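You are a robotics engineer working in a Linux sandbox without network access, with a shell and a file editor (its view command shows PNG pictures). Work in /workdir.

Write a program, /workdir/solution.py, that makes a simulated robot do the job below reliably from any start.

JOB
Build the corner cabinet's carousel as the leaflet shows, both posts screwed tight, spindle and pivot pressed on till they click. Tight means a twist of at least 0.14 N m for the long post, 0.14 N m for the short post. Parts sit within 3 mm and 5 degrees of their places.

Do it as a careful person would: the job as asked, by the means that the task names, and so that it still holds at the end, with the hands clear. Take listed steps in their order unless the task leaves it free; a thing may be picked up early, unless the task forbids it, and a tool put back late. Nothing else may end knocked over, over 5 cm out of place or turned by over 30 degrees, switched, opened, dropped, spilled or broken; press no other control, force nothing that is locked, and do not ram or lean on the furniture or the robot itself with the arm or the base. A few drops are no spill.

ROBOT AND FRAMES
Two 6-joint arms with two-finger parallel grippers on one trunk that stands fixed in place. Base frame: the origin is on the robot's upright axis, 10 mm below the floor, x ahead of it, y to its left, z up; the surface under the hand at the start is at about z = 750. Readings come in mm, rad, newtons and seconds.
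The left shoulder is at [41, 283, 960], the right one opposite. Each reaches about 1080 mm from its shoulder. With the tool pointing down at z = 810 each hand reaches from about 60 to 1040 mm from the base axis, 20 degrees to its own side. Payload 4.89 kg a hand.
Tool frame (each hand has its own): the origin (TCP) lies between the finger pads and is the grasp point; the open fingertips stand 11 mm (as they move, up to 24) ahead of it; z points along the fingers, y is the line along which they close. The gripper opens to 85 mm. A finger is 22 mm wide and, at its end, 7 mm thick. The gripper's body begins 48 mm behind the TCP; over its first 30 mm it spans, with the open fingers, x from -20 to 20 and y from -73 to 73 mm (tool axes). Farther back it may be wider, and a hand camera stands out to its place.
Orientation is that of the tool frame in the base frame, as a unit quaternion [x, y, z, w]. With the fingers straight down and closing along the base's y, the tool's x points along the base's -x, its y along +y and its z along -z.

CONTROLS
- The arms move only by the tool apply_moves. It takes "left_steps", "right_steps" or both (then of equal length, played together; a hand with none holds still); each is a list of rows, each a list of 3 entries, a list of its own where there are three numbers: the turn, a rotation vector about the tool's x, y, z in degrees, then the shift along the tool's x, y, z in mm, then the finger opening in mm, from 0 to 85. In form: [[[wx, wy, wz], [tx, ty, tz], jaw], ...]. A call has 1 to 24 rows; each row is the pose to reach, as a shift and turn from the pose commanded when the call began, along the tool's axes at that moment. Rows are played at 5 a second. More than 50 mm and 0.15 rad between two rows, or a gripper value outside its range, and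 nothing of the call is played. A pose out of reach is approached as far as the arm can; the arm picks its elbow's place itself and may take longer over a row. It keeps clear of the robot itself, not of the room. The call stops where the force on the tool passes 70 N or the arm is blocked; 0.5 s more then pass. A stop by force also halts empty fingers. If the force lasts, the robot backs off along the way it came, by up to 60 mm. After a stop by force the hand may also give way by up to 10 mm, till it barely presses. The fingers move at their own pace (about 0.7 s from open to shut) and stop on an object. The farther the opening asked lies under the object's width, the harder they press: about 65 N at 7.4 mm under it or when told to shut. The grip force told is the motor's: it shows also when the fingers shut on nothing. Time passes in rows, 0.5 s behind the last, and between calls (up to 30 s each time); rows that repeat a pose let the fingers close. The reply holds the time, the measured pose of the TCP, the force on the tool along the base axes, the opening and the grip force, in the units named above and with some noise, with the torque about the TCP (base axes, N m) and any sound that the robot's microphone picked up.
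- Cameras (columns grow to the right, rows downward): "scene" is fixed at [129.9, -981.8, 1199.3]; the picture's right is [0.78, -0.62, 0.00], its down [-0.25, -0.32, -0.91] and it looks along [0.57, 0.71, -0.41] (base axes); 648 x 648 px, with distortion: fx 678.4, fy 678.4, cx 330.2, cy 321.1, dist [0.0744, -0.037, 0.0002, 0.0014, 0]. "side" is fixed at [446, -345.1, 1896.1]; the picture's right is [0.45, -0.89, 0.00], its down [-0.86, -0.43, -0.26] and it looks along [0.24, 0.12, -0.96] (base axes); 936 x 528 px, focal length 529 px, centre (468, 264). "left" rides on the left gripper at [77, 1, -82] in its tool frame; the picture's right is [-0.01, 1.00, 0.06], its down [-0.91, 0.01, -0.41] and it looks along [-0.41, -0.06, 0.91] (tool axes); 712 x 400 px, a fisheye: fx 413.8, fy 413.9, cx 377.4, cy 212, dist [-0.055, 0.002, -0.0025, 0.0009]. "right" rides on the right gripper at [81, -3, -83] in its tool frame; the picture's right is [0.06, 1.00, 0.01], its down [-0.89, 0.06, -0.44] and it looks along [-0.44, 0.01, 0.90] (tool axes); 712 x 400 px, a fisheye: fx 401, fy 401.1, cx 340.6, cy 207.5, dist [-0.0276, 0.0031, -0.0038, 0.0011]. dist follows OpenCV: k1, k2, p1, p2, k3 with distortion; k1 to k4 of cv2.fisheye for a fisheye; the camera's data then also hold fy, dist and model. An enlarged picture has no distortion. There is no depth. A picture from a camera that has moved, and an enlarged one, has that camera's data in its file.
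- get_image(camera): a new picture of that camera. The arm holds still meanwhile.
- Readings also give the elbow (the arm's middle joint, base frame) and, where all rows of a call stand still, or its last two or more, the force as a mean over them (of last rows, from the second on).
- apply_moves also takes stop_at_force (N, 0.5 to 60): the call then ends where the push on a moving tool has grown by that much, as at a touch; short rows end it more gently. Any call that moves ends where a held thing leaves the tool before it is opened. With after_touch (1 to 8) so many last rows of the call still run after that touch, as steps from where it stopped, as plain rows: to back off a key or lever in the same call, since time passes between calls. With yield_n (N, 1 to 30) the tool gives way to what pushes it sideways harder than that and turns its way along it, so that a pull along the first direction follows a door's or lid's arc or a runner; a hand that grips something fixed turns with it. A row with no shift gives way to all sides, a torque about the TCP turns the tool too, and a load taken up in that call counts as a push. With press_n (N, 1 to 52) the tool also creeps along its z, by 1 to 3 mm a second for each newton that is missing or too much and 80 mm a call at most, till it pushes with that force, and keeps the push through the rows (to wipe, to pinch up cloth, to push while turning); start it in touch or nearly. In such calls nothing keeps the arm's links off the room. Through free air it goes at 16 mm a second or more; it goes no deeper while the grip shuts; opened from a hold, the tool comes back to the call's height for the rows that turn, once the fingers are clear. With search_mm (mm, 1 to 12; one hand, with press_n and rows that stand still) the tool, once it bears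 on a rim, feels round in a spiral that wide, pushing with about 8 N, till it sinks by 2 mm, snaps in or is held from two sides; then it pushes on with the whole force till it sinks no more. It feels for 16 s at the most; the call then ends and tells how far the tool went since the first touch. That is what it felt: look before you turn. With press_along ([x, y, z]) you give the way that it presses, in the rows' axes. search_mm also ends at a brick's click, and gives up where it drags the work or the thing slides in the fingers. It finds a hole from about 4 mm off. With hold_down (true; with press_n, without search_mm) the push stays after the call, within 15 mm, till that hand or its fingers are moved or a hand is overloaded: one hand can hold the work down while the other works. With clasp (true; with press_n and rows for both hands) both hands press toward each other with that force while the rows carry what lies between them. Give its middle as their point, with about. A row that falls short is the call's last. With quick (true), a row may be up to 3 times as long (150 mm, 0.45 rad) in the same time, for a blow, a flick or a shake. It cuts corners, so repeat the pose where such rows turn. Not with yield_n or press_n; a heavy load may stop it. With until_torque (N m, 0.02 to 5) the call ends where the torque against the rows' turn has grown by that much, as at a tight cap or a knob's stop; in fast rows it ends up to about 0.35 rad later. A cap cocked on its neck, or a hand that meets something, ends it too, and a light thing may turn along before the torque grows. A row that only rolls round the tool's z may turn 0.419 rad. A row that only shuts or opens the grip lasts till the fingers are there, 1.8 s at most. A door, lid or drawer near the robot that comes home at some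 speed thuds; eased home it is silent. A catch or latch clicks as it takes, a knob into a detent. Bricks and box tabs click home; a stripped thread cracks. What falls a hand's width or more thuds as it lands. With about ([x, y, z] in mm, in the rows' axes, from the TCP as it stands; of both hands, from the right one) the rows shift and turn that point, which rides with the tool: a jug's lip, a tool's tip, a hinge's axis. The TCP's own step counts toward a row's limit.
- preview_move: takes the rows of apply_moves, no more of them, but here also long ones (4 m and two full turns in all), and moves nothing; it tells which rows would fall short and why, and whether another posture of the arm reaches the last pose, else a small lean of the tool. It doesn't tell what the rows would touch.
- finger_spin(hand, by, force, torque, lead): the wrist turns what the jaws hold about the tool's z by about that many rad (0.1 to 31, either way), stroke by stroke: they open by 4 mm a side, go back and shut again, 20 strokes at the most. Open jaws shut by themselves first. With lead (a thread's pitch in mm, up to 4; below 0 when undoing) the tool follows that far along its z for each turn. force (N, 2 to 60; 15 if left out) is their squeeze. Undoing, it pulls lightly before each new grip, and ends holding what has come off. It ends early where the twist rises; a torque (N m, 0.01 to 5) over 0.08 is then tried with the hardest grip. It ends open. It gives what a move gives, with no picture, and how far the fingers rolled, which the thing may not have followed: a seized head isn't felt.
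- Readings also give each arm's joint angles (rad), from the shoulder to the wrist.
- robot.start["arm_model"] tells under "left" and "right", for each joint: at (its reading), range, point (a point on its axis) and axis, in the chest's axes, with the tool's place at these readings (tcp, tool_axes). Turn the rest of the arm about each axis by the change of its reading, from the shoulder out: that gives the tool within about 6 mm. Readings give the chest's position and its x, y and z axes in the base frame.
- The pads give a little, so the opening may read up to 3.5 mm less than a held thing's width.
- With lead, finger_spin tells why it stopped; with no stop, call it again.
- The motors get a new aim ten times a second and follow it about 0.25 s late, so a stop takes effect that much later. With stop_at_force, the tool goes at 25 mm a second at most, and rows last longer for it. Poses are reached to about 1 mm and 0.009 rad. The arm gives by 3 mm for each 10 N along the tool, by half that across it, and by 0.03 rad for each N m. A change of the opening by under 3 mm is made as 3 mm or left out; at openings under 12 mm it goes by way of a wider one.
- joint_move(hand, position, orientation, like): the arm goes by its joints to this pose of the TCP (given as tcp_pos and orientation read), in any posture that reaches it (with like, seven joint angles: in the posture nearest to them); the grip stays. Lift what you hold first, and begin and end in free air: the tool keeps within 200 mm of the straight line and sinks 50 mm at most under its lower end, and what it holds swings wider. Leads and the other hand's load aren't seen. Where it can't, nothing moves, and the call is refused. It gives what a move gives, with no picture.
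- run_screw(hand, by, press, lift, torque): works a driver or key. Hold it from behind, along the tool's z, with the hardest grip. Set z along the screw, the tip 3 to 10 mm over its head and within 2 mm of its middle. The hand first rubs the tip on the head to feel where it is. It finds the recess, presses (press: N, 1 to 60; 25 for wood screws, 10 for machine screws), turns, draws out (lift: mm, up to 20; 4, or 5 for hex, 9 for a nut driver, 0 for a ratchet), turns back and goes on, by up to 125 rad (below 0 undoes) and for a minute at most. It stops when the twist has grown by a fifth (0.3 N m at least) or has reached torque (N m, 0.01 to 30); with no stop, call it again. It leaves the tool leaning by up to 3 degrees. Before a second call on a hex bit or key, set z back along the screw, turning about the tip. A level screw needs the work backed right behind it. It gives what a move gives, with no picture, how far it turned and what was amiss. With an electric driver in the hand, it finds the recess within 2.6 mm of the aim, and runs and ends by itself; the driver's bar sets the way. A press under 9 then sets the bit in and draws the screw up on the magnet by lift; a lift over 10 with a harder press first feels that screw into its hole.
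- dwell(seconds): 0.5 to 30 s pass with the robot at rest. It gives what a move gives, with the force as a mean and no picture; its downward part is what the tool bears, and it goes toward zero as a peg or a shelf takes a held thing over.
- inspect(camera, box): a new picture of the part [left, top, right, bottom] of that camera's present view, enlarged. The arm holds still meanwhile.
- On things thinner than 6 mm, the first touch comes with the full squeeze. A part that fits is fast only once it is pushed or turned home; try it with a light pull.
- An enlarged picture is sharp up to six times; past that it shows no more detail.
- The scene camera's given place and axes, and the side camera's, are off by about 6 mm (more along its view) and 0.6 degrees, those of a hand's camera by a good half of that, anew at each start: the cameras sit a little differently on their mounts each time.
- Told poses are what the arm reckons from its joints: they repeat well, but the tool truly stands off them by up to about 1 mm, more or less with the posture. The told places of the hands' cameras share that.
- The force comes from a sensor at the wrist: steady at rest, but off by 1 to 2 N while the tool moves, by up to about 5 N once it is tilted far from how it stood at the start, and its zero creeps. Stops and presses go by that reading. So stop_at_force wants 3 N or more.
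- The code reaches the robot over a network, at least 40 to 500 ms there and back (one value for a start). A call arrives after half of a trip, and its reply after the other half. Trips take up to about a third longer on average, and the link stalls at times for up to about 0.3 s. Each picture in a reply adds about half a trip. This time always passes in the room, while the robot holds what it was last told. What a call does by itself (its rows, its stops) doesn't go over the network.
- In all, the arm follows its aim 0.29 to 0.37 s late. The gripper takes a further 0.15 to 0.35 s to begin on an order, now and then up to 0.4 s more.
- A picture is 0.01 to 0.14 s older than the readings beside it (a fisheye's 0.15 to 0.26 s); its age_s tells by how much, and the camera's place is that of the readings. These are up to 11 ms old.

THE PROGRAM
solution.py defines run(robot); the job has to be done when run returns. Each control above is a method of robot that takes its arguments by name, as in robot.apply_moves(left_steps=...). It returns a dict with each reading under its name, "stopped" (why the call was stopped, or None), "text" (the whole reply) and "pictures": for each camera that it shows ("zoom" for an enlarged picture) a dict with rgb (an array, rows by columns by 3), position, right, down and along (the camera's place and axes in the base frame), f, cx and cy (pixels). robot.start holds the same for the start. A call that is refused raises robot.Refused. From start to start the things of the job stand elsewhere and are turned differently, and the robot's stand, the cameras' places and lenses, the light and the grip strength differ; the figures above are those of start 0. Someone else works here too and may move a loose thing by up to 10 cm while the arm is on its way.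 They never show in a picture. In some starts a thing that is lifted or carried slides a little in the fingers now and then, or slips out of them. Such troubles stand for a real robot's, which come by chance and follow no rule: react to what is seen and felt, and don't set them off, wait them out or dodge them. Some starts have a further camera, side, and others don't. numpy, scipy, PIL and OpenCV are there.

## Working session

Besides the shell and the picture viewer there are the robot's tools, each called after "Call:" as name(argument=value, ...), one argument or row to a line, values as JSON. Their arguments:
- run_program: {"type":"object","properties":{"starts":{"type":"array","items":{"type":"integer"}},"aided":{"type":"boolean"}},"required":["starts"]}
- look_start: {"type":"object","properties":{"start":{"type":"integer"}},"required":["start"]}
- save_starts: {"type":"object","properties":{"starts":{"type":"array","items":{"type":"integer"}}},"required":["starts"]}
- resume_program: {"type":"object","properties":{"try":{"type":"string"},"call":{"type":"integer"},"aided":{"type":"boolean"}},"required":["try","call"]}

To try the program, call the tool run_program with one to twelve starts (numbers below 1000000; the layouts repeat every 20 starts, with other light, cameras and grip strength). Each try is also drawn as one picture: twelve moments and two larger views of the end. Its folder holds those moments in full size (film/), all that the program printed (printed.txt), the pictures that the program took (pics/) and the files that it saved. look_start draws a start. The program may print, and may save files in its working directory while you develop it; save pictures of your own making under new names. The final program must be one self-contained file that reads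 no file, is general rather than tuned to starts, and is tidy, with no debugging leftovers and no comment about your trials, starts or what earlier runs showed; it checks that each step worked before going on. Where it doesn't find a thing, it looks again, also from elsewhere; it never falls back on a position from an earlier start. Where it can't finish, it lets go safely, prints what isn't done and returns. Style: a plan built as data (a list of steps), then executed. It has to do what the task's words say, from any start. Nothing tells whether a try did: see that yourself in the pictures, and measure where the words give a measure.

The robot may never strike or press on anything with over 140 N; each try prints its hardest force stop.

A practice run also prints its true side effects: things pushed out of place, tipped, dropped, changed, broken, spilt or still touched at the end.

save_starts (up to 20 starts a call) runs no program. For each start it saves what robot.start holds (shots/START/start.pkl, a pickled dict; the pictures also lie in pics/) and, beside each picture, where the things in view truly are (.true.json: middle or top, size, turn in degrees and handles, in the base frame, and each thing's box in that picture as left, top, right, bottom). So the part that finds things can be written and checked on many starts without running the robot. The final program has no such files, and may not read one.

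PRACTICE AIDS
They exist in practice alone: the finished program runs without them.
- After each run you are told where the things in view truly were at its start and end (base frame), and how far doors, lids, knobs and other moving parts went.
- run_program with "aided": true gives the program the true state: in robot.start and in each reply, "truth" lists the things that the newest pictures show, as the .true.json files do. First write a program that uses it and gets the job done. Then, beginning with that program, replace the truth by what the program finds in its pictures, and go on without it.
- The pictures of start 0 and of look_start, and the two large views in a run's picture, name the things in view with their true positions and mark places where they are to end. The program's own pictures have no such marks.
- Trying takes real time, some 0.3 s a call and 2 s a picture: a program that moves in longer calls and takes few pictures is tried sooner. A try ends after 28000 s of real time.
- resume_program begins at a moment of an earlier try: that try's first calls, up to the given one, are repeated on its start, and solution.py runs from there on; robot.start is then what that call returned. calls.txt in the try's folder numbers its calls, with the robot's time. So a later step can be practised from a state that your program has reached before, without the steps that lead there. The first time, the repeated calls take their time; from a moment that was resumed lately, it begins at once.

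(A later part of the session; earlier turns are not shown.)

```bash
cd /workdir && ls && wc -l src/*.py
```

```text
build.py
dev
lg.sh
ln.sh
mont.py
pics
pm.py
runs
shots
show_truth.py
solution.py
src
src_016
start0
tr.sh
  318 src/a_shapes.py
  270 src/b_vision.py
  216 src/c_arm.py
  206 src/d_bench.py
  233 src/e_survey.py
  223 src/f_grasps.py
  481 src/g_steps.py
 1947 total
```

```bash
cd /workdir && cat src/a_*.py src/b_*.py
```

```text
"""Build the corner cabinet's carousel.

The hand cameras are calibrated on a shelf, every part is found by fitting its
shape to the edges in their pictures, and the leaflet's steps (PLAN, at the end)
are then carried out and checked one by one.  Lengths are in mm, angles in
degrees and forces in N unless a name says otherwise.
"""
import contextlib
import copy
import functools
import itertools
import re
import time
from dataclasses import dataclass, replace

import cv2
import numpy as np
from scipy.optimize import least_squares
from scipy.spatial.distance import cdist
from scipy.spatial.transform import Rotation

UP = np.array([0.0, 0.0, 1.0])


class Trouble(Exception):
    """A step did not work; it may work when tried again."""


class Missing(Trouble):
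    """A part is not where it was thought to be."""

    def __init__(self, part):
        super().__init__(f"the {part.kind} is not where it was")
        self.part = part


# ---------------------------------------------------------------- geometry

def rotation(vector):
    """Matrix of a rotation vector given in degrees."""
    return cv2.Rodrigues(np.radians(np.asarray(vector, float)))[0]


def rotation_vector(matrix):
    return np.degrees(Rotation.from_matrix(matrix).as_rotvec())


def yawed(angle):
    return rotation(UP * angle)


def heading(vector):
    return float(np.degrees(np.arctan2(vector[1], vector[0])))


def wrap(angle, period=360.0):
    return (angle + period / 2) % period - period / 2


def length(vectors):
    return np.linalg.norm(vectors, axis=-1)


def unit(vectors):
    return vectors / np.maximum(length(vectors), 1e-9)[..., None]


def level_grid(reach, step):
    """Level offsets on a square grid round zero."""
    line = step * np.arange(-round(reach / step), round(reach / step) + 1)
    x, y = np.meshgrid(line, line)
    return np.c_[x.ravel(), y.ravel(), np.zeros(x.size)]


def spaced(low, high, step):
    """Even steps from low to high, none longer than step."""
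    return np.linspace(low, high, int(np.ceil(abs(high - low) / step)) + 1)


@dataclass(eq=False)
class Pose:
    """A place, and axes as the columns of rot."""
    pos: np.ndarray
    rot: np.ndarray

    def shifted(self, shift):
        return replace(self, pos=self.pos + shift)

    def turned(self, turn, about):
        spin = rotation(turn)
        return replace(self, pos=about + spin @ (self.pos - about), rot=spin @ self.rot)

    def bent(self, hinges, turns):
        """Turned about each of the hinges, which are pairs of axis and point."""
        pose = self
        for (axis, point), turn in zip(hinges, turns):
            pose = pose.turned(axis * turn, point)
        return pose

    def carried(self, source, target):
        """Where it gets to by riding on a frame that moves from source to target."""
        spin = target.rot @ source.rot.T
        return replace(self, pos=target.pos + spin @ (self.pos - source.pos), rot=spin @ self.rot)

    def put(self, other):
        self.pos, self.rot = other.pos, other.rot


ORIGIN = Pose(np.zeros(3), np.eye(3))


# ------------------------------------------------------------------ shapes

def circle_edge(radius, z):
    """Rows of point and tangent along a level circle."""
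    angle = np.linspace(0, 2 * np.pi, int(np.clip(radius * 3.2, 24, 128)), endpoint=False) + 0.02
    cos, sin = np.cos(angle), np.sin(angle)
    return np.c_[radius * cos, radius * sin, np.full_like(cos, z), -sin, cos, 0 * cos]


def circles(*rings):
    return [circle_edge(radius, z) for radius, z in rings]


def line_edge(start, end):
    """Rows of point and tangent along a straight edge."""
    start, end = np.asarray(start, float), np.asarray(end, float)
    count = int(np.clip(length(end - start) / 2.5, 3, 36))
    share = (np.arange(count)[:, None] + 1) / (count + 1)
    return np.c_[start + share * (end - start), np.tile(unit(end - start), (count, 1))]


def prism_edges(corners, depth):
    """Edges of a polygon drawn out along the vector depth."""
    front = np.asarray(corners, float)
    back = front + depth
    pairs = [*zip(front, back), *zip(front, np.roll(front, 1, 0)), *zip(back, np.roll(back, 1, 0))]
    return [line_edge(a, b) for a, b in pairs if length(a - b) > 1.5]


def plate_edges(x, y, z):
    return prism_edges([(-x, -y, 0), (x, -y, 0), (x, y, 0), (-x, y, 0)], (0, 0, z))


def box_skin(low, high):
    """Points all over a box."""
    points = np.stack(np.meshgrid(*(spaced(a, b, 8) for a, b in zip(low, high))), -1).reshape(-1, 3)
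    return points[((points == low) | (points == high)).any(1)]


def tube_skin(inner, outer, low, high):
    """Points all over a tube, short of its bore."""
    rings = {(r, z) for r in spaced(inner, outer, 15)[1:] for z in (low, high)}
    rings |= {(outer, z) for z in spaced(low, high, 12)}
    return np.vstack([circle_edge(*ring)[::2, :3] for ring in sorted(rings)])


class Shape:
    """A solid at nominal size, z up from its foot.

    tubes are (inner radius, outer radius, z from, z to), boxes (corner, corner),
    edges the visible lines beyond the tubes' own, and patches points at which
    its colour shows from above.
    """

    def __init__(self, tubes=(), boxes=(), edges=(), colour=None, patches=(), period=None):
        self.tubes = tubes
        self.boxes = [np.sort(np.asarray(box, float), axis=0) for box in boxes]
        self.colour = colour
        self.patches = np.asarray(patches, float)
        self.period = period  # turn about z after which it looks the same; None if round
        rims = {(r, z) for tube in tubes for r in tube[:2] for z in tube[2:] if r}
        self.edges = np.vstack([np.zeros((0, 6)), *edges, *circles(*sorted(rims))])
        self.skin = np.vstack([*(tube_skin(*tube) for tube in tubes), *(box_skin(*box) for box in self.boxes)])
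        self.height = np.append(self.skin[:, 2], self.edges[:, 2]).max()
        self.marks = self.skin[np.linspace(0, len(self.skin) - 1, 83).astype(int)]  # a few points all over it
        self.radius = length(self.skin - UP * self.height / 2).max()

    def outline(self, eye):
        """Edges, and the flanks of the round walls as seen from eye."""
        rows = [self.edges]
        for _, radius, low, high in self.tubes:
            if high - low > 6 and length(eye[:2]) > 1.5 * radius:
                spread = np.degrees(np.arccos(radius / length(eye[:2])))
                for side in (-spread, spread):
                    foot = yawed(heading(eye) + side)[:, 0] * radius
                    rows.append(line_edge(foot + UP * low, foot + UP * high))
        return np.vstack(rows)

    def hides(self, points, eye, skin=0.15):
        """Which of the points it hides from eye."""
        ray = eye - points + 1e-9
        hidden = np.zeros(len(points), bool)
        nearest = -(points[:, :2] * ray[:, :2]).sum(1) / (ray[:, :2] ** 2).sum(1)
        for inner, outer, low, high in self.tubes:
            span = (np.array([[low + skin], [high - skin]]) - points[:, 2]) / ray[:, 2]
            first, last = np.clip(np.sort(span, axis=0), 0, 1)
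            stops = np.stack([first, last, np.clip(nearest, first, last)])
            radii = length(points[:, :2] + stops[..., None] * ray[:, :2])
            hidden |= (last > first) & (radii.min(0) < outer - skin) & (radii.max(0) > inner + skin)
        for low, high in self.boxes:
            span = np.sort([(low + skin - points) / ray, (high - skin - points) / ray], axis=0)
            hidden |= np.maximum(span[0].max(1), 0) < np.minimum(span[1].min(1), 1)
        return hidden

    def distance(self, points):
        """Distance of the points from the surface, below zero inside."""
        radius, z = length(points[..., :2]), points[..., 2]
        gaps = [np.stack([np.maximum(radius - outer, (inner or -outer) - radius),
                          np.maximum(z - high, low - z)], -1) for inner, outer, low, high in self.tubes]
        gaps += [np.maximum(low - points, points - high) for low, high in self.boxes]
        return np.min([length(np.maximum(g, 0)) + np.minimum(g.max(-1), 0) for g in gaps], axis=0)


def round_patches(radius, z):
    return [yawed(angle)[:, 0] * radius + UP * z for angle in range(0, 360, 72)]


def shelf_shape(rim=True):
    """A round tray with four pairs of flared ribs at its hub and four at its rim."""
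    edges, boxes = [], []
    profile = [(2.35, 3.2), (5.45, 3.2), (5.45, 30.3), (4.3, 30.3), (2.35, 24.2)]
    for quarter, start, side in itertools.product(range(4), (24, 126.8) if rim else (24,), (-1, 1)):
        turn = yawed(90 * quarter)
        edges += prism_edges([turn @ (start, side * y, z) for y, z in profile], turn @ (10, 0, 0))
        boxes.append((turn @ (start, side * 2.35, 3), turn @ (start + 10, side * 5.45, 27)))
    tubes = [(13.1, 24.4, 3.2, 40), (136.6, 139.6, 0, 35), (13.1, 136.6, 0, 3.2)]
    return Shape(tubes if rim else tubes[:1], boxes, edges, "pale", round_patches(70, 3), period=90)


def divider_shape():
    half = [(55.2, 0), (55.2, 36), (42.1, 36), (34.9, 54)]
    corners = [(x, -2, z) for x, z in half] + [(-x, -2, z) for x, z in half[::-1]]
    return Shape([], [((-55.2, -2, 0), (55.2, 2, 36)), ((-38, -2, 35), (38, 2, 45)), ((-35, -2, 35), (35, 2, 54))],
                 prism_edges(corners, (0, 4, 0)), "teal",
                 [(x, 0, 52) for x in (-30, -15, 0, 15, 30)], period=180)


SHAPES = {
    "base": Shape([(0, 45, 18, 21), (0, 5, 32, 43.5)], [((-100, -100, 0), (100, 100, 18))],
                  plate_edges(100, 100, 18) + circles((4, 46)), "pale", round_patches(75, 18), period=90),
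    "tray": Shape([], [((-75, -185, 0), (75, 185, 22))], plate_edges(75, 185, 22), "warm",
                  [(x, y, 22) for x in (-60, 60) for y in (-165, 0, 165)], period=180),
    "leaflet": Shape([], [((-148, -210, -60), (148, 210, 1))], plate_edges(148, 210, 1), period=180),
    "long post": Shape([(5, 12.5, 0, 18), (0, 12.5, 18, 168.5), (0, 5, 170, 183.5)], [], circles((11, 170), (4, 186)),
                       "steel", round_patches(8.5, 170)),
    "short post": Shape([(5, 12.5, 0, 18), (0, 12.5, 18, 64), (9.6, 12.5, 64, 84)], [], circles((8, 82.6)),
                        "steel", round_patches(10.5, 84)),
    "bearing": Shape([(14.6, 25.7, 0, 10)], [], circles((13.1, 8.6)), "warm", round_patches(20, 10)),
    "lock ring": Shape([(14.6, 30.8, 0, 12)], [], circles((13.1, 10.6)), "dark", round_patches(23, 12)),
    "sleeve": Shape([(14.6, 16.9, 0, 100)], [], circles((13.1, 98.6)), "dark", round_patches(12, 98)),
    "spindle": Shape([(0, 7.8, 1.5, 16), (0, 11.5, 16, 40), (0, 6, 40, 50.5)], [], circles((6.3, 0), (4.5, 52)),
                     "dark", round_patches(7, 36)),
    "pivot": Shape([(6, 13, 0, 18), (0, 21, 18, 23)], [], [], "pale", round_patches(14, 23)),
    "shelf": shelf_shape(),
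    "divider": divider_shape(),
}


@dataclass(eq=False)
class Part(Pose):
    """A shape at a place; pos is its foot, and so much of it is sunk out of sight."""
    kind: str
    shape: Shape
    scale: float = 1.0
    sunk: float = 0.0

    def world(self, points):
        return self.pos + self.scale * np.asarray(points, float) @ self.rot.T

    def local(self, points):
        return (points - self.pos) @ self.rot / self.scale

    def at(self, z):
        """The point on its axis at nominal height z."""
        return self.world(UP * z)

    @property
    def middle(self):
        return self.at(self.shape.height / 2)

    @property
    def top(self):
        return self.at(self.shape.height)

    @property
    def radius(self):
        return self.scale * self.shape.radius

    @property
    def upright(self):
        return self.rot[2, 2] > 0.9

    @property
    def askew(self):
        """Whether it neither stands nor lies level."""
        return np.abs(self.rot[2]).max() < 0.9999

    @property
    def skin(self):
        return self.world(self.shape.skin)

    @property
    def marks(self):
        """A few points all over what is not sunk."""
        return self.world(self.shape.marks[self.shape.marks[:, 2] >= self.sunk]) + UP

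    def moved(self, shift=(0, 0, 0), turn=(0, 0, 0)):
        """A copy, turned about its middle and shifted."""
        return self.turned(turn, self.middle).shifted(shift)

    def distance(self, points):
        return self.scale * self.shape.distance(self.local(points))

    def hides(self, points, eye):
        if not len(points) or length(np.cross(unit(points - eye), self.middle - eye)).min() > self.radius:
            return np.zeros(len(points), bool)
        return self.shape.hides(self.local(points), self.local(eye))

# ------------------------------------------------------------------ vision

# Ranges of warmth (log of red over blue, against a shelf's) and of brightness
# (against the picture's median) that a colour may show.
COLOURS = {
    "teal": ((-9.0, -0.3), (0.0, 9.0)),
    "dark": ((-0.6, 0.3), (0.0, 0.85)),
    "pale": ((-0.35, 0.25), (0.55, 9.0)),
    "steel": ((-0.45, 0.35), (0.2, 9.0)),
    "warm": ((0.2, 9.0), (0.2, 9.0)),
}


def sample(image, pixels):
    """Image values at pixel positions, zero outside it."""
    flat = pixels.reshape(-1, 2).astype(np.float32)
    rows = np.pad(flat, ((0, 512 - len(flat) % 512), (0, 0))).reshape(-1, 512, 2)
    values = cv2.remap(image, rows, None, cv2.INTER_LINEAR)
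    return values.reshape(-1, *image.shape[2:])[:len(flat)].reshape(*pixels.shape[:-1], *image.shape[2:])


def in_sight(points, eye, blockers):
    """Which of the points none of the blockers hides from eye."""
    free = np.ones(len(points), bool)
    for solid in blockers:
        free[free] = ~solid.hides(points[free], eye)
    return free


class View:
    """An undistorted picture, its camera's place and its edges."""

    def __init__(self, picture, blockers=(), white=None, point=None, radius=None, hinges=()):
        self.point, self.radius = point, radius  # what it was aimed at
        self.eye = np.asarray(picture["position"], float)
        self.rot = Rotation.from_matrix(np.c_[picture["right"], picture["down"], picture["along"]]).as_matrix()
        self.focal = picture["f"]
        self.centre = np.array([picture["cx"], picture["cy"]])
        self.hinges = hinges  # the wrist joints that carry the camera
        self.blockers = list(blockers)  # parts that may hide what is looked for
        self.white = white  # warmth of a shelf in this camera
        self.rgb = cv2.GaussianBlur(np.asarray(picture["rgb"], np.float32), (0, 0), 0.9)
        gx, gy = (cv2.Sobel(self.rgb, cv2.CV_32F, *order, scale=1 / 8) for order in ((1, 0), (0, 1)))
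        self.energy = (gx * gx + gy * gy).mean(2)
        self.slant = np.dstack([(gx * gx - gy * gy).mean(2), 2 * (gx * gy).mean(2)])
        self.grain = max(0.7, 1.8 * float(np.sqrt(np.median(self.energy))))
        self.brightness = float(np.median(self.rgb.mean(2)))
        self.fields = {}

    def corrected(self, error):
        """The same picture with the camera shifted and turned in its own axes, and the wrist bent."""
        camera = Pose(self.eye + self.rot @ error[:3], self.rot @ rotation(error[3:6])).bent(self.hinges, error[6:])
        view = copy.copy(self)
        view.eye, view.rot = camera.pos, camera.rot
        return view

    def project(self, points):
        seen = (points - self.eye) @ self.rot
        return self.centre + self.focal * seen[..., :2] / np.maximum(seen[..., 2:], 1.0)

    def inside(self, pixels):
        return ((pixels > 3) & (pixels < np.array(self.rgb.shape[1::-1]) - 4)).all(-1)

    def shows(self, points):
        return self.inside(self.project(points)) & in_sight(points, self.eye, self.blockers)

    def pixel_size(self, points):
        return np.maximum((points - self.eye) @ self.rot[:, 2], 1.0) / self.focal

    def warmth(self, points):
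        rgb = sample(self.rgb, self.project(points)) + 6
        return np.log(rgb[..., 0] / rgb[..., 2])

    def colour_share(self, part, shifts=np.zeros((1, 3))):
        """For each shift of the part, the share of its patches that show its colour."""
        patches = part.shape.patches
        if not part.upright and part.shape.period is None:
            patches = UP * part.shape.height * np.linspace(0.15, 0.85, 5)[:, None]
        points = part.world(patches) + shifts[:, None]
        pixels = self.project(points)
        good = self.inside(pixels)
        if self.white is not None:
            shades = self.warmth(points) - self.white, sample(self.rgb, pixels).mean(-1) / self.brightness
            for shade, (low, high) in zip(shades, COLOURS[part.shape.colour]):
                good &= (low < shade) & (shade < high)
        return good.mean(1)

    def outline(self, part, alone=False):
        """Points of the part's visible edges, in its own axes, and their normals in the picture."""
        rows = part.shape.outline(part.local(self.eye))
        rows = rows[rows[:, 2] >= part.sunk - 0.01]
        if not alone:
            rows = rows[self.shows(part.world(rows[:, :3]))]
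        rows = rows[~part.hides(part.world(rows[:, :3]), self.eye)]
        points = rows[:, :3]
        along = unit(self.project(part.world(points + 0.1 * rows[:, 3:])) - self.project(part.world(points)))
        return points, along[:, ::-1] * (1, -1)

    def agreement(self, part, shifts, step, most=400, alone=False):
        """For each shift of the part, how well the picture's edges run along its outline."""
        blur = round(float(np.clip(0.45 * step / self.pixel_size(part.middle), 0.5, 6)) * 2) / 2
        if blur not in self.fields:
            field = self.slant / (self.energy + 4 * self.grain ** 2)[..., None]
            self.fields[blur] = cv2.GaussianBlur(field, (0, 0), blur)
        points, normals = self.outline(part, alone)
        if len(points) < 12:
            return np.zeros(len(shifts))
        chosen = np.linspace(0, len(points) - 1, min(most, len(points))).astype(int)
        nx, ny = normals[chosen].T
        found = sample(self.fields[blur], self.project(part.world(points[chosen]) + shifts[:, None]))
        return (found[..., 0] @ (nx * nx - ny * ny) + found[..., 1] @ (2 * nx * ny)) / len(chosen)

    def match(self, part, reach):
        """Pair outline points with edges up to reach away.

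        Gives the paired points, their normals, the edges' pixels and how many points were tried.
        """
        points, normals = self.outline(part)
        span = int(np.clip(reach / self.pixel_size(part.middle), 2, 40)) + 1
        offsets = np.arange(-span, span + 1.0)
        pixels = self.project(part.world(points))
        lines = pixels[:, None] + offsets[:, None] * normals[:, None]
        nx, ny = normals.T[..., None]
        slant, energy = sample(self.slant, lines), sample(self.energy, lines)
        across = slant[..., 0] * (nx * nx - ny * ny) + slant[..., 1] * 2 * nx * ny
        strength = np.sqrt(np.maximum(across, 0))
        before, here, after = strength[:, :-2], strength[:, 1:-1], strength[:, 2:]
        peak = (here >= before) & (here > after) & (here > self.grain) & (across > 0.6 * energy)[:, 1:-1]
        merit = peak * np.sqrt(here) * np.exp(-(offsets[1:-1] / span) ** 2 * 1.5)
        rows = np.flatnonzero(peak.any(1))
        best = rows, merit[rows].argmax(1)
        fine = 0.5 * (before[best] - after[best]) / (before[best] - 2 * here[best] + after[best])
        found = pixels[rows] + normals[rows] * (offsets[best[1] + 1] + fine)[:, None]
        return points[rows], normals[rows], found, len(points)

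    def misfit(self, part, points, normals, found):
        """Distances of paired points from their edges, in units of what is to be expected."""
        world = part.world(points)
        return ((self.project(world) - found) * normals).sum(1) / np.hypot(0.5, 0.15 / self.pixel_size(world))

    def support(self, part):
        """The share of the part's outline that lies on edges of the picture."""
        *pairs, tried = self.match(part, 0.5)
        return float((np.abs(self.misfit(part, *pairs)) < 2.5).sum() / max(tried, 30))


def fit(model, sigma, reaches=(1.5, 1.0, 0.6, 0.5)):
    """The parameters that lay the outlines onto the edges.

    model maps parameters to pairs of view and part; sigma is how far from zero each may well be.
    """
    sigma = np.asarray(sigma, float)
    x = np.zeros(len(sigma))
    for reach in reaches:
        pairs = [view.match(part, reach)[:3] for view, part in model(x)]
        worth = np.concatenate([np.full(len(p[0]), 25 / max(len(p[0]), 60)) for p in pairs])

        def misfit(x):
            return np.concatenate([view.misfit(part, *p) for (view, part), p in zip(model(x), pairs)])

        errors = misfit(x)
        slopes = np.stack([(misfit(x + 1e-3 * axis) - errors) / 1e-3 for axis in np.eye(len(x))], 1)
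        step = np.zeros(len(x))
        for tolerance in np.geomspace(max(4 * reach, 1.5), 1.2, 5):
            weighted = slopes.T * (worth / (1 + ((errors + slopes @ step) / tolerance) ** 2))
            step = -np.linalg.solve(weighted @ slopes + np.diag(sigma ** -2), weighted @ errors + x / sigma ** 2)
        x += step
    return x


def turn_shows(part, axis=UP):
    """Whether a turn about axis changes the part's looks."""
    return part.shape.period is not None or abs(part.rot[:, 2] @ axis) < 0.98


def turn_step(part, step, axis=UP):
    """The turn about axis that moves the part's ends by about step."""
    ends = part.world(part.shape.marks) - part.middle
    return np.degrees(1.5 * step / length(np.cross(ends, axis)).max())


def settle(views, part, rise=0.05, reaches=(1.5, 1.0, 0.6, 0.5)):
    """Fit a part that is nearly in place; rise is how uncertain its height is."""
    sigma = [5, 5, 3, 3, 3, 3] if part.askew and len(views) > 1 else [5, 5, rise, 0.01, 0.01, 0.01 + 5 * turn_shows(part)]
    x = fit(lambda x: [(view, part.moved(x[:3], x[3:])) for view in views], sigma, reaches)
    return part.moved(x[:3], x[3:])


def best_match(views, options, shifts, step, most=400):
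    """The one of the optional parts, at the one of the shifts, that agrees best with the views."""
    scores = np.array([sum(view.agreement(option, shifts, step, most) for view in views) for option in options])
    option, shift = np.unravel_index(scores.argmax(), scores.shape)
    return options[option].shifted(shifts[shift])


def snap(views, part, reach, swing=0.0, plane=np.eye(3)):
    """Find a part that has slid by up to reach, and turned by up to swing, in the x-y plane of these axes."""
    finest = max(0.4, 0.8 * views[0].pixel_size(part.middle))
    axis = plane[:, 2]
    while True:
        step = max(reach / 10, finest)
        turn = turn_step(part, step, axis)
        count = int(np.ceil(swing / turn)) if turn_shows(part, axis) else 0
        options = [part.moved(turn=axis * turn * i) for i in range(-count, count + 1)]
        part = best_match(views, options, level_grid(reach, step) @ plane.T, step)
        if step <= finest:
            return part
        reach, swing = 2 * step, min(swing, 1.5 * turn)


def tumble(views, part, steps=(4, 2.5, 1.5, 1)):
    """Find a part that looks about right in the first view, but may lean and lie higher or lower."""
    dice = np.random.default_rng(0)
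    ray = unit(views[0].eye - part.middle)
    shifts = (level_grid(2, 1)[:, None] + ray * np.arange(-7, 8)[:, None]).reshape(-1, 3)
    for step in steps:
        turns = dice.normal(0, 3 * step, (60, 3))
        options = [part.moved(turn=turn - 0.8 * ray * (turn @ ray)) for turn in turns]
        part = best_match(views, [part, *options], step * shifts, step, 100)
    return part


def backing(views, part):
    return float(np.mean([view.support(part) for view in views]))


def pinpoint(views, part, reach, swing=0.0, rise=0.0):
    """Find a part within reach, swing and rise of its place; gives its support, and the part."""
    options = [settle(views, snap(views, part.shifted(UP * lift), reach, swing), 0.3 + rise / 3, reaches=(1, 0.6, 0.4))
               for lift in spaced(-rise, rise, 1.5)]
    return max(((backing(views, option), option) for option in options), key=lambda pair: pair[0])


def hunt(view, model, reach, count, allowed=lambda places: np.True_):
    """The likeliest parts, with their support, that rest as model does at allowed places within reach of it."""
    step = max(1.2, 2 * view.pixel_size(model.middle), model.radius / 40)
    swing = turn_step(model, 1.3 * step)
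    turns = np.arange(0, model.shape.period if model.upright else 360, swing) if turn_shows(model) else [0]
    cell = level_grid(22 * step, step)
    hits = []
    for offset in level_grid(reach, 45 * step):
        part = model.shifted(offset)
        near = cell[view.inside(view.project(part.middle + cell)) & (length(offset + cell) < reach)]
        if len(near) and model.kind not in ("base", "tray"):
            near = near[view.colour_share(centre_patch(part) if turn_shows(part) else part, near) > 0.55]
        if len(near):
            near = near[allowed(part.middle + near) & view.shows(part.middle + 3 * UP + near)]
        for turn in turns if len(near) else []:
            option = part.moved(turn=UP * turn)
            shifts = near[view.colour_share(option, near) > 0.55]
            if len(shifts):
                scores = view.agreement(option, shifts, step, most=80, alone=True)
                hits += [(scores[i], option, shifts[i]) for i in np.argsort(-scores)[:25]]
    places, found = np.zeros((0, 3)), []
    for _, option, shift in sorted(hits, key=lambda hit: -hit[0])[:3000]:
        if len(found) < count and not (length(places - option.pos - shift) < max(8 + 2 * step, model.radius / 3)).any():
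            places = np.vstack([places, option.pos + shift])
            found.append(settle([view], snap([view], option.shifted(shift), 2 * step, swing), reaches=(1, 0.5)))
    rated = [(view.support(part), part) for part in found if view.colour_share(part)[0] > 0.55]
    return sorted(rated, key=lambda pair: -pair[0])


def centre_patch(part):
    """The part with a single colour patch, on the vertical through its middle."""
    height = part.world(part.shape.patches)[:, 2].mean() if part.upright else part.middle[2]
    shape = copy.copy(part.shape)
    shape.patches, shape.period = part.local(np.array([[*part.middle[:2], height]])), 360
    return replace(part, shape=shape)
```

```bash
cd /workdir && cat src/c_*.py src/d_*.py
```

```text
# -------------------------------------------------------------------- arms

DOWN = np.diag([-1.0, 1.0, -1.0])
WIDEST = 85.0
ROLL_LIMIT = 168.0
BODY = Shape(tubes=[(0, 39, -165, -98)], boxes=[((20, -19, -116), (95, 19, -82)), ((-54, -20, -122), (-20, 20, -85))])


def attitude(yaw, tilt, lean=0.0):
    """Tool axes with the fingers tilted from straight down toward the heading yaw, the camera under them."""
    return Rotation.from_euler("ZYX", (yaw, -tilt, lean), degrees=True).as_matrix() @ DOWN


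def angles(pose):
    """Yaw, tilt and lean of a tool pose."""
    return Rotation.from_matrix(pose.rot @ DOWN).as_euler("ZYX", degrees=True) * (1, -1, 1)


def sweep(start, end, step, laps=0, turn=7.5):
    """Tool poses on the straight way from start to end, yawing by laps more full turns."""
    first = angles(start)
    change = wrap(angles(end) - first) + (360 * laps, 0, 0)
    count = int(np.ceil(max(length(end.pos - start.pos) / step, length(change) / turn, 1)))
    return [Pose(start.pos + share * (end.pos - start.pos), attitude(*(first + share * change)))
            for share in np.arange(1, count + 1) / count]


def fingertip(opening):
    """How far the fingertips stand ahead of the TCP."""
    return np.sqrt(57.15 ** 2 - (opening / 2 - 5.8) ** 2) - 32.8


@functools.lru_cache(None)
def fingers(opening):
    """Pads, finger links and palm in the tool's axes; the pads come first."""
    half, tip = opening / 2, fingertip(opening)
    boxes = [((-11, half, tip - 38), (11, half + 7.5, tip)),
             ((-8, half + 7.5, tip - 38), (8, half + 12, tip - 16)),
             ((-18, half + 3, -50), (18, half + 29, tip - 41)),
             ((-18, 0, -100), (18, max(60, half + 29), -50))]
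    return Shape(boxes=[np.multiply(box, (1, side, 1)) for box in boxes for side in (1, -1)])


@functools.lru_cache(None)
def hand_balls(opening):
    """Rows of centre and radius that cover the hand, in the tool's axes."""
    points = np.vstack([fingers(opening).skin, BODY.skin])
    pads = sum(len(box_skin(*box)) for box in fingers(opening).boxes[:2])
    return np.c_[points, np.where(np.arange(len(points)) < pads, 0.0, 3.0)]


class Arm:
    """One arm with its gripper and camera."""

    def __init__(self, robot, side):
        self.robot, self.side, self.reply = robot, side, robot.start
        model = robot.start["arm_model"][side]
        points, across = np.array(model["point"]), np.array(model["axis"][1])
        self.shoulder = robot.start["chest position"] + points[0] @ np.array(robot.start["chest axes"])
        self.offset = (points[6] - points[0]) @ across
        self.upper, self.fore = length(np.cross(np.diff(points[[0, 3, 4]], axis=0), across))
        self.wrist, self.hand = np.abs(np.array(model["axis"][5:]) @ (model["tcp"] - points[5]))
        self.lens = robot.start["pictures"][side]
        first = View(self.lens)
        self.camera = Pose(first.eye, first.rot).carried(self.told, ORIGIN)
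        self.error = np.zeros(8)  # of the camera's place and axes, and of two wrist joints
        self.white = None
        self.aim = self.pose  # the commanded pose, which rows start from
        self.jaw = min(WIDEST, self.read("opening"))
        self.load = None  # the held part, in the tool's axes
        self.clicks = 0  # heard since it took that part
        self.source = None  # that part as it rested before

    def read(self, name):
        return np.asarray(self.reply[f"{self.side}_{name}"], float)

    @property
    def told(self):
        return Pose(self.read("tcp_pos"), Rotation.from_quat(self.read("orientation")).as_matrix())

    @property
    def pose(self):
        """Where the tool truly is."""
        return self.told.bent(self.hinges(self.told), self.error[6:])

    def to_tell(self, pose):
        """What the arm has to be told for the tool to get to pose."""
        return pose.bent(self.hinges(pose), -self.error[6:])

    def set_error(self, error):
        self.aim, self.error = self.aim.bent(self.hinges(self.aim), (error - self.error)[6:]), error

    @property
    def opening(self):
        return float(np.clip(self.read("opening"), 0, WIDEST))

    @property
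    def held(self):
        return self.load.carried(ORIGIN, self.pose)

    def grips(self, width):
        return max(1.0, width - 5) < self.opening < width + 2.5 and self.read("grip_force") > 6

    def bearing(self, point):
        """The yaw at which the wrist is in the middle of its range over point."""
        way = point - self.shoulder
        return heading(way) - np.degrees(np.arcsin(np.clip(self.offset / length(way[:2]), -1, 1)))

    def wrist_axes(self, pose):
        """The wrist's centre and the axes of its first and second joint."""
        centre = pose.pos - self.hand * pose.rot[:, 2]
        across = yawed(self.bearing(centre))[:, 1]
        return centre, across, unit(np.cross(pose.rot[:, 2], across))

    def hinges(self, pose):
        centre, across, bend = self.wrist_axes(pose)
        return [(bend, centre), (across, centre - self.wrist * bend)]

    def roll(self, pose):
        """The last joint's angle, which grows with the yaw."""
        x, y, _ = self.wrist_axes(pose)[2] @ pose.rot
        return heading((-x, -y))

    def links(self, pose):
        """Rows of centre and radius that cover the arm with the tool at pose; None if it can't get there."""
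        centre, across, bend = self.wrist_axes(pose)
        knuckle = centre - self.wrist * bend
        wrist = knuckle - self.offset * across
        span = length(wrist - self.shoulder)
        if (not 200 < span < self.upper + self.fore - 5 or length((centre - self.shoulder)[:2]) < 240
                or length(centre[:2]) < 250 or abs(pose.rot[:, 2] @ across) > 0.92 or abs(self.roll(pose)) > ROLL_LIMIT):
            return None
        along = (self.upper ** 2 - self.fore ** 2 + span ** 2) / (2 * span)
        way = unit(wrist - self.shoulder)
        elbow = self.shoulder + way * along + np.cross(way, across) * np.sqrt(self.upper ** 2 - along ** 2)
        bones = [(elbow, wrist, 55), (wrist, knuckle, 52), (knuckle - 20 * bend, centre, 50),
                 (centre - 20 * pose.rot[:, 2], centre + 70 * pose.rot[:, 2], 46)]
        return np.vstack([np.c_[np.linspace(a, b, 9), np.full(9, radius)] for a, b, radius in bones])

    def balls(self, pose, opening, load):
        """Rows of centre and radius that cover hand, load and arm; None if it can't get there."""
        links = self.links(pose)
        if links is None:
            return None
        balls = hand_balls(round(opening))
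        if load is not None:
            balls = np.vstack([balls, np.pad(load.skin, ((0, 0), (0, 1)))])
        return np.vstack([np.c_[pose.pos + balls[:, :3] @ pose.rot.T, balls[:, 3]], links])

    def solids(self, pose):
        """The fingers and the load, with the tool at pose."""
        things = [Part(ORIGIN.pos, ORIGIN.rot, "fingers", fingers(round(self.opening))), self.load]
        return [thing.carried(ORIGIN, pose) for thing in things if thing is not None]

    def call(self, name, **arguments):
        try:
            reply = getattr(self.robot, name)(**arguments)
        except self.robot.Refused as refusal:
            raise Trouble(f"a call was refused: {refusal}") from refusal
        if f"{self.side}_tcp_pos" in reply:
            self.reply = reply
        self.clicks += bool(re.search(r"heard:.*(click|snap)", reply["text"]))
        return reply

    def play(self, poses, jaw=None, **options):
        """Go through the poses, one a row; gives why the arm stopped short, or None."""
        self.jaw = self.jaw if jaw is None else float(np.clip(jaw, 0, WIDEST))
        for first in range(0, len(poses), 24):
            batch = poses[first:first + 24]
            steps = [self.to_tell(pose).carried(self.to_tell(self.aim), ORIGIN) for pose in batch]
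            rows = [[rotation_vector(step.rot).tolist(), step.pos.tolist(), float(self.jaw)] for step in steps]
            reply = self.call("apply_moves", **{f"{self.side}_steps": rows}, **options)
            stopped = reply["stopped"] or ("out of reach" if "out of reach" in reply["text"] else None)
            self.aim = self.pose if stopped else batch[-1]
            if self.load is not None and (self.opening < 1.0 or "left the tool" in (stopped or "")):
                lost, self.load = self.held, None
                raise Missing(lost)
            if stopped:
                return stopped
        return None

    def glide(self, poses, jaw=None):
        """Go through poses in free air."""
        stopped = self.play(poses, jaw)
        if stopped:
            raise Trouble(f"the {self.side} arm was stopped: {stopped}")
        # At rest in free air the tool is where it is commanded, but for noise.
        share = 0.3 if length(self.pose.pos - self.aim.pos) < 2 else 1.0
        turn = rotation_vector(self.pose.rot @ self.aim.rot.T)
        self.aim = self.aim.turned(share * turn, self.aim.pos).shifted(share * (self.pose.pos - self.aim.pos))

    def set_jaw(self, jaw):
        self.play([self.aim] * 2, jaw)

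    def viewpoint(self, point, yaw, tilt, distance):
        """The tool pose from which the camera sees point, clear of the fingers, at this distance."""
        rot = attitude(yaw, tilt)
        return Pose(point - rot @ (self.camera.pos + self.camera.rot @ unit(np.array([0, -0.1, 1])) * distance), rot)

    def look(self, point, radius, blockers=()):
        """An enlarged picture of what is within radius of point."""
        camera = self.camera.carried(ORIGIN, self.pose)
        way = (point - camera.pos) @ camera.rot
        angle = np.arctan2(length(way[:2]), way[2])
        angle *= 1 + self.lens["dist"] @ angle ** np.array([2, 4, 6, 8])
        middle = (self.lens["cx"], self.lens["cy"]) + self.lens["f"] * angle * unit(way[:2])
        half = max(30, self.lens["f"] * np.arctan(radius / length(way)))
        size = self.lens["rgb"].shape[1::-1]
        middle = np.clip(middle, 0, size)
        box = np.clip([middle - half, middle + half], 0, size).astype(int).ravel().tolist()
        time.sleep(0.5)  # pictures are older than the readings, so let the arm come to rest first
        picture = self.call("inspect", camera=self.side, box=box)["pictures"]["zoom"]
        view = View(picture, [*blockers, *self.solids(self.pose)], self.white, point, radius, self.hinges(self.told))
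        return view.corrected(self.error)


# ------------------------------------------------- the bench and ways over it

NEAR = 40.0  # clearances beyond this are all as good


class Bench:
    """What is known to be on the bench, and how to move the arms over it."""

    def __init__(self, robot):
        self.arms = [Arm(robot, "left"), Arm(robot, "right")]
        self.level, self.scale = 745.0, 1.0  # both are measured in the survey
        self.forward = 0.0  # heading toward the back of the bench
        self.fixtures = []  # trays and leaflet
        self.loose = []  # parts still to be built in
        self.built = []  # the carousel so far, base first
        self.vacant = []  # places on the bench from which a shelf has been taken
        self.failed = []  # tool poses at which a grasp or a push has not worked

    @property
    def parts(self):
        return self.fixtures + self.loose + self.built

    def of_kind(self, *kinds):
        return [part for part in self.parts if part.kind in kinds]

    def besides(self, subject):
        return [part for part in self.parts if part is not subject]

    def other(self, arm):
        return self.arms[1 - self.arms.index(arm)]

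    def arms_for(self, point):
        """Both arms, the nearer first."""
        return sorted(self.arms, key=lambda arm: length(point - arm.shoulder))

    def model(self, kind, pos, rot=np.eye(3), sunk=0.0):
        return Part(np.asarray(pos, float), rot, kind, SHAPES[kind], self.scale, sunk)

    def misgivings(self, pose):
        """The cost of trying a tool pose that has failed before."""
        return sum(300 for other in self.failed
                   if length(other.pos - pose.pos) + length(rotation_vector(other.rot.T @ pose.rot)) < 15)

    def room(self, arm, pose, opening=None, ignore=(), bare=False):
        """The least clearance of arm, hand and load with the tool at pose; below zero if that won't do."""
        balls = arm.balls(pose, arm.opening if opening is None else opening, None if bare else arm.load)
        if balls is None:
            return -np.inf
        centres, radii = balls[:, :3], balls[:, 3]
        gaps = [NEAR, (centres[:, 2] - radii).min() - self.level]
        for part in self.parts:
            near = length(centres - part.middle) < part.radius + radii + NEAR
            if part.upright:
                near &= centres[:, 2] < part.top[2] + radii + NEAR
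            if near.any() and part not in ignore:
                gaps.append((part.distance(centres[near]) - radii[near]).min())
        other = self.other(arm)
        theirs = other.balls(other.aim, other.opening, other.load)
        if theirs is not None and length(other.aim.pos - pose.pos) < 800:
            ours, theirs = (rows[(rows[:, 3] > 9) | (np.arange(len(rows)) % 13 == 0)] for rows in (balls, theirs))
            gaps.append((cdist(ours[:, :3], theirs[:, :3]) - ours[:, 3:] - theirs[:, 3]).min() - 15)
        return min(gaps)

    def detours(self, arm, start, goal):
        """Lists of poses by way of which the tool might get from start to goal, the shortest first."""
        home = np.append(arm.shoulder[:2] + unit((goal.pos - arm.shoulder)[:2]) * 560, 0)
        far = length((goal.pos - start.pos)[:2]) > 160
        lowest = max(start.pos[2], goal.pos[2], self.level + 150 * far)
        options = [] if far else [(-1, [])]
        for lift in (0, 50, 110, 190, 280):
            firsts, lasts = ([(pull, Pose(np.append((end.pos + pull * (home - end.pos))[:2], lowest + lift), end.rot))
                              for pull in (0, 0.25, 0.6, 1)] for end in (start, goal))
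            for (pull, first), (more, last) in itertools.product(firsts, lasts):
                effort = lift + 150 * (pull + more)
                hanging = Pose((first.pos + last.pos) / 2, attitude(arm.bearing(home), 0))
                options += [(effort, [first, last]), (effort + 300, [first, hanging, last])]
        return [between for _, between in sorted(options, key=lambda option: option[0])]

    def explore(self, arm, start, goal, clear):
        """Such lists of poses, found by trying poses at random from both ends; clear tests a leg."""
        dice = np.random.default_rng(0)
        heads, tails = [[start]], [[goal]]
        for paths in (heads, tails) * 150:
            place = paths[dice.integers(len(paths))][-1].pos + dice.normal(50 * UP, 90)
            via = Pose(place, attitude(arm.bearing(place) + dice.normal(0, 35), dice.uniform(0, 45)))
            for ends in (heads, tails):
                ends.sort(key=lambda path: length(path[-1].pos - place) + 60 * len(path))
            head = next(([*path, via] for path in heads[:3] if clear(path[-1], via)), None)
            tail = next(([*path, via] for path in tails[:3] if clear(via, path[-1])), None)
            if head and tail:
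                yield head[1:] + tail[-2:0:-1]
            heads += [head] if head else []
            tails += [tail] if tail else []

    def route(self, arm, goal, thorough=False):
        """Tool poses that lead to goal well clear of everything, or None."""
        start = arm.aim
        ends = [(start, max(-10, self.room(arm, start))), (goal, self.room(arm, goal))]

        def leg(margin, growth, first, last):
            swing = arm.roll(last) - arm.roll(first) - wrap(angles(last) - angles(first))[0]
            poses = sweep(first, last, 45 if arm.load is None else 32, round(swing / 360))
            for index in np.argsort((np.arange(len(poses)) + 1) * 0.618 % 1):
                wanted = min(margin, *(room - 3 + growth * length(poses[index].pos - end.pos) for end, room in ends))
                if max(-10, self.room(arm, poses[index])) < wanted:
                    return None
            return [*poses, last]

        wide, narrow = (functools.cache(functools.partial(leg, *margins)) for margins in ((25, 0.2), (12, 0.04)))
        detours = self.detours(arm, start, goal)
        ways = [(wide, detours), (narrow, detours), (narrow, self.explore(arm, start, goal, narrow) if thorough else ())]
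        for clear, options in ways if ends[1][1] >= 0 else ():
            for between in options:
                pairs = [(first, last) for first, last in itertools.pairwise([start, *between, goal])
                         if length(last.pos - first.pos) > 0.01 or last.rot is not first.rot]
                if all(clear(*pair) for pair in pairs[-1:] + pairs[:-1]):
                    return [pose for pair in pairs for pose in clear(*pair)] or [goal]
        return None

    def travel(self, arm, goal, jaw=None):
        poses = self.route(arm, goal, thorough=True)
        if poses is None:
            raise Trouble(f"no clear way for the {arm.side} arm")
        arm.glide(poses, jaw)

    def parking(self, arm):
        """A pose out of the way, on the arm's own side."""
        place = np.array([arm.shoulder[0] + 330, arm.shoulder[1] * 1.25, self.level + 400])
        return Pose(place, attitude(arm.bearing(place), 0))

    def park(self, arm):
        if length(arm.aim.pos - self.parking(arm).pos) > 20:
            self.travel(arm, self.parking(arm))

    @contextlib.contextmanager
    def supposing_parked(self, arm):
        aim, arm.aim = arm.aim, self.parking(arm)
        try:
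            yield
        finally:
            arm.aim = aim

    def glance(self, arm, point, radius, turn=0, tilt=0, distance=480):
        """A picture of what is within radius of point from high above it, as nearly as the arm gets there."""
        for more, yaw in itertools.product((0, 10, 20, 30, 40), (self.forward, arm.bearing(point))):
            pose = arm.viewpoint(point, yaw + turn, tilt + more, distance)
            if self.room(arm, pose) > 25:
                self.travel(arm, pose, WIDEST)
                return arm.look(point, radius, self.parts)
        raise Trouble(f"the {arm.side} camera can't get a view")

    def glances(self, point, radius):
        """Pictures of that stretch of the bench from two sides, by the nearest free hand that gets them."""
        for arm in self.arms_for(point):
            with contextlib.suppress(Trouble):
                if arm.load is None:
                    self.park(self.other(arm))
                    arm.set_jaw(WIDEST)
                    return self.watch(arm, point, radius, tilts=(-15, 0, 18, 36))
        raise Trouble("no camera can get a view")

    def screens(self, arm, subject):
        """What may hide subject from the arm's camera, apart from its own fingers."""
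        other = self.other(arm)
        hand = [Part(other.aim.pos, other.aim.rot, "hand", shape) for shape in (BODY, fingers(round(other.opening)))]
        return self.besides(subject) + hand

    def best_viewpoint(self, arm, point, distance, subject, tilts, taken):
        """A pose near the present one that shows subject at point, from another side than the views taken."""
        marks = point + level_grid(distance / 5, distance / 10)
        if subject is not None:
            marks = subject.world(subject.shape.edges[:, :3][subject.shape.edges[:, 2] >= subject.sunk])
            marks = marks[np.argsort(length(marks - point))[:120:3]]
        options = []
        for turn, tilt, stretch in itertools.product(range(-150, 151, 15), tilts, (1, 1.3, 1.7)):
            pose = arm.viewpoint(point, arm.bearing(point) + turn, tilt, distance * stretch)
            eye = arm.camera.carried(ORIGIN, pose).pos
            if all(unit(eye - point) @ unit(view.eye - point) < 0.85 for view in taken):
                effort = length(pose.pos - arm.aim.pos) / 6 + abs(arm.roll(pose) - arm.roll(arm.aim))
                options.append((effort + abs(turn) / 2 + abs(tilt) + 250 * (stretch - 1), pose, eye))
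        best, least = None, np.inf
        blockers = self.screens(arm, subject)
        for cost, pose, eye in sorted(options, key=lambda option: option[0]):
            if cost < least and self.room(arm, pose) > 12:
                cost += 400 * (1 - in_sight(marks, eye, blockers + arm.solids(pose)).mean())
                if cost < least and self.route(arm, pose):
                    best, least = pose, cost
        return best

    def watch(self, arm, point, radius, subject=None, tilts=(0, 18, 36, 50)):
        """Pictures of what is within radius of point, from two different sides."""
        views, distance = [], np.clip(2.4 * radius, 210, 460)
        for _ in range(2):
            pose = self.best_viewpoint(arm, point, distance, subject, tilts, views)
            if pose is None and not views:
                self.park(arm)
                pose = self.best_viewpoint(arm, point, distance, subject, tilts, views)
            if pose is None:
                break
            self.travel(arm, pose)
            views.append(arm.look(point, radius, self.screens(arm, subject)))
        if not views:
            raise Trouble(f"the {arm.side} camera can't get a view")
        return views
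```

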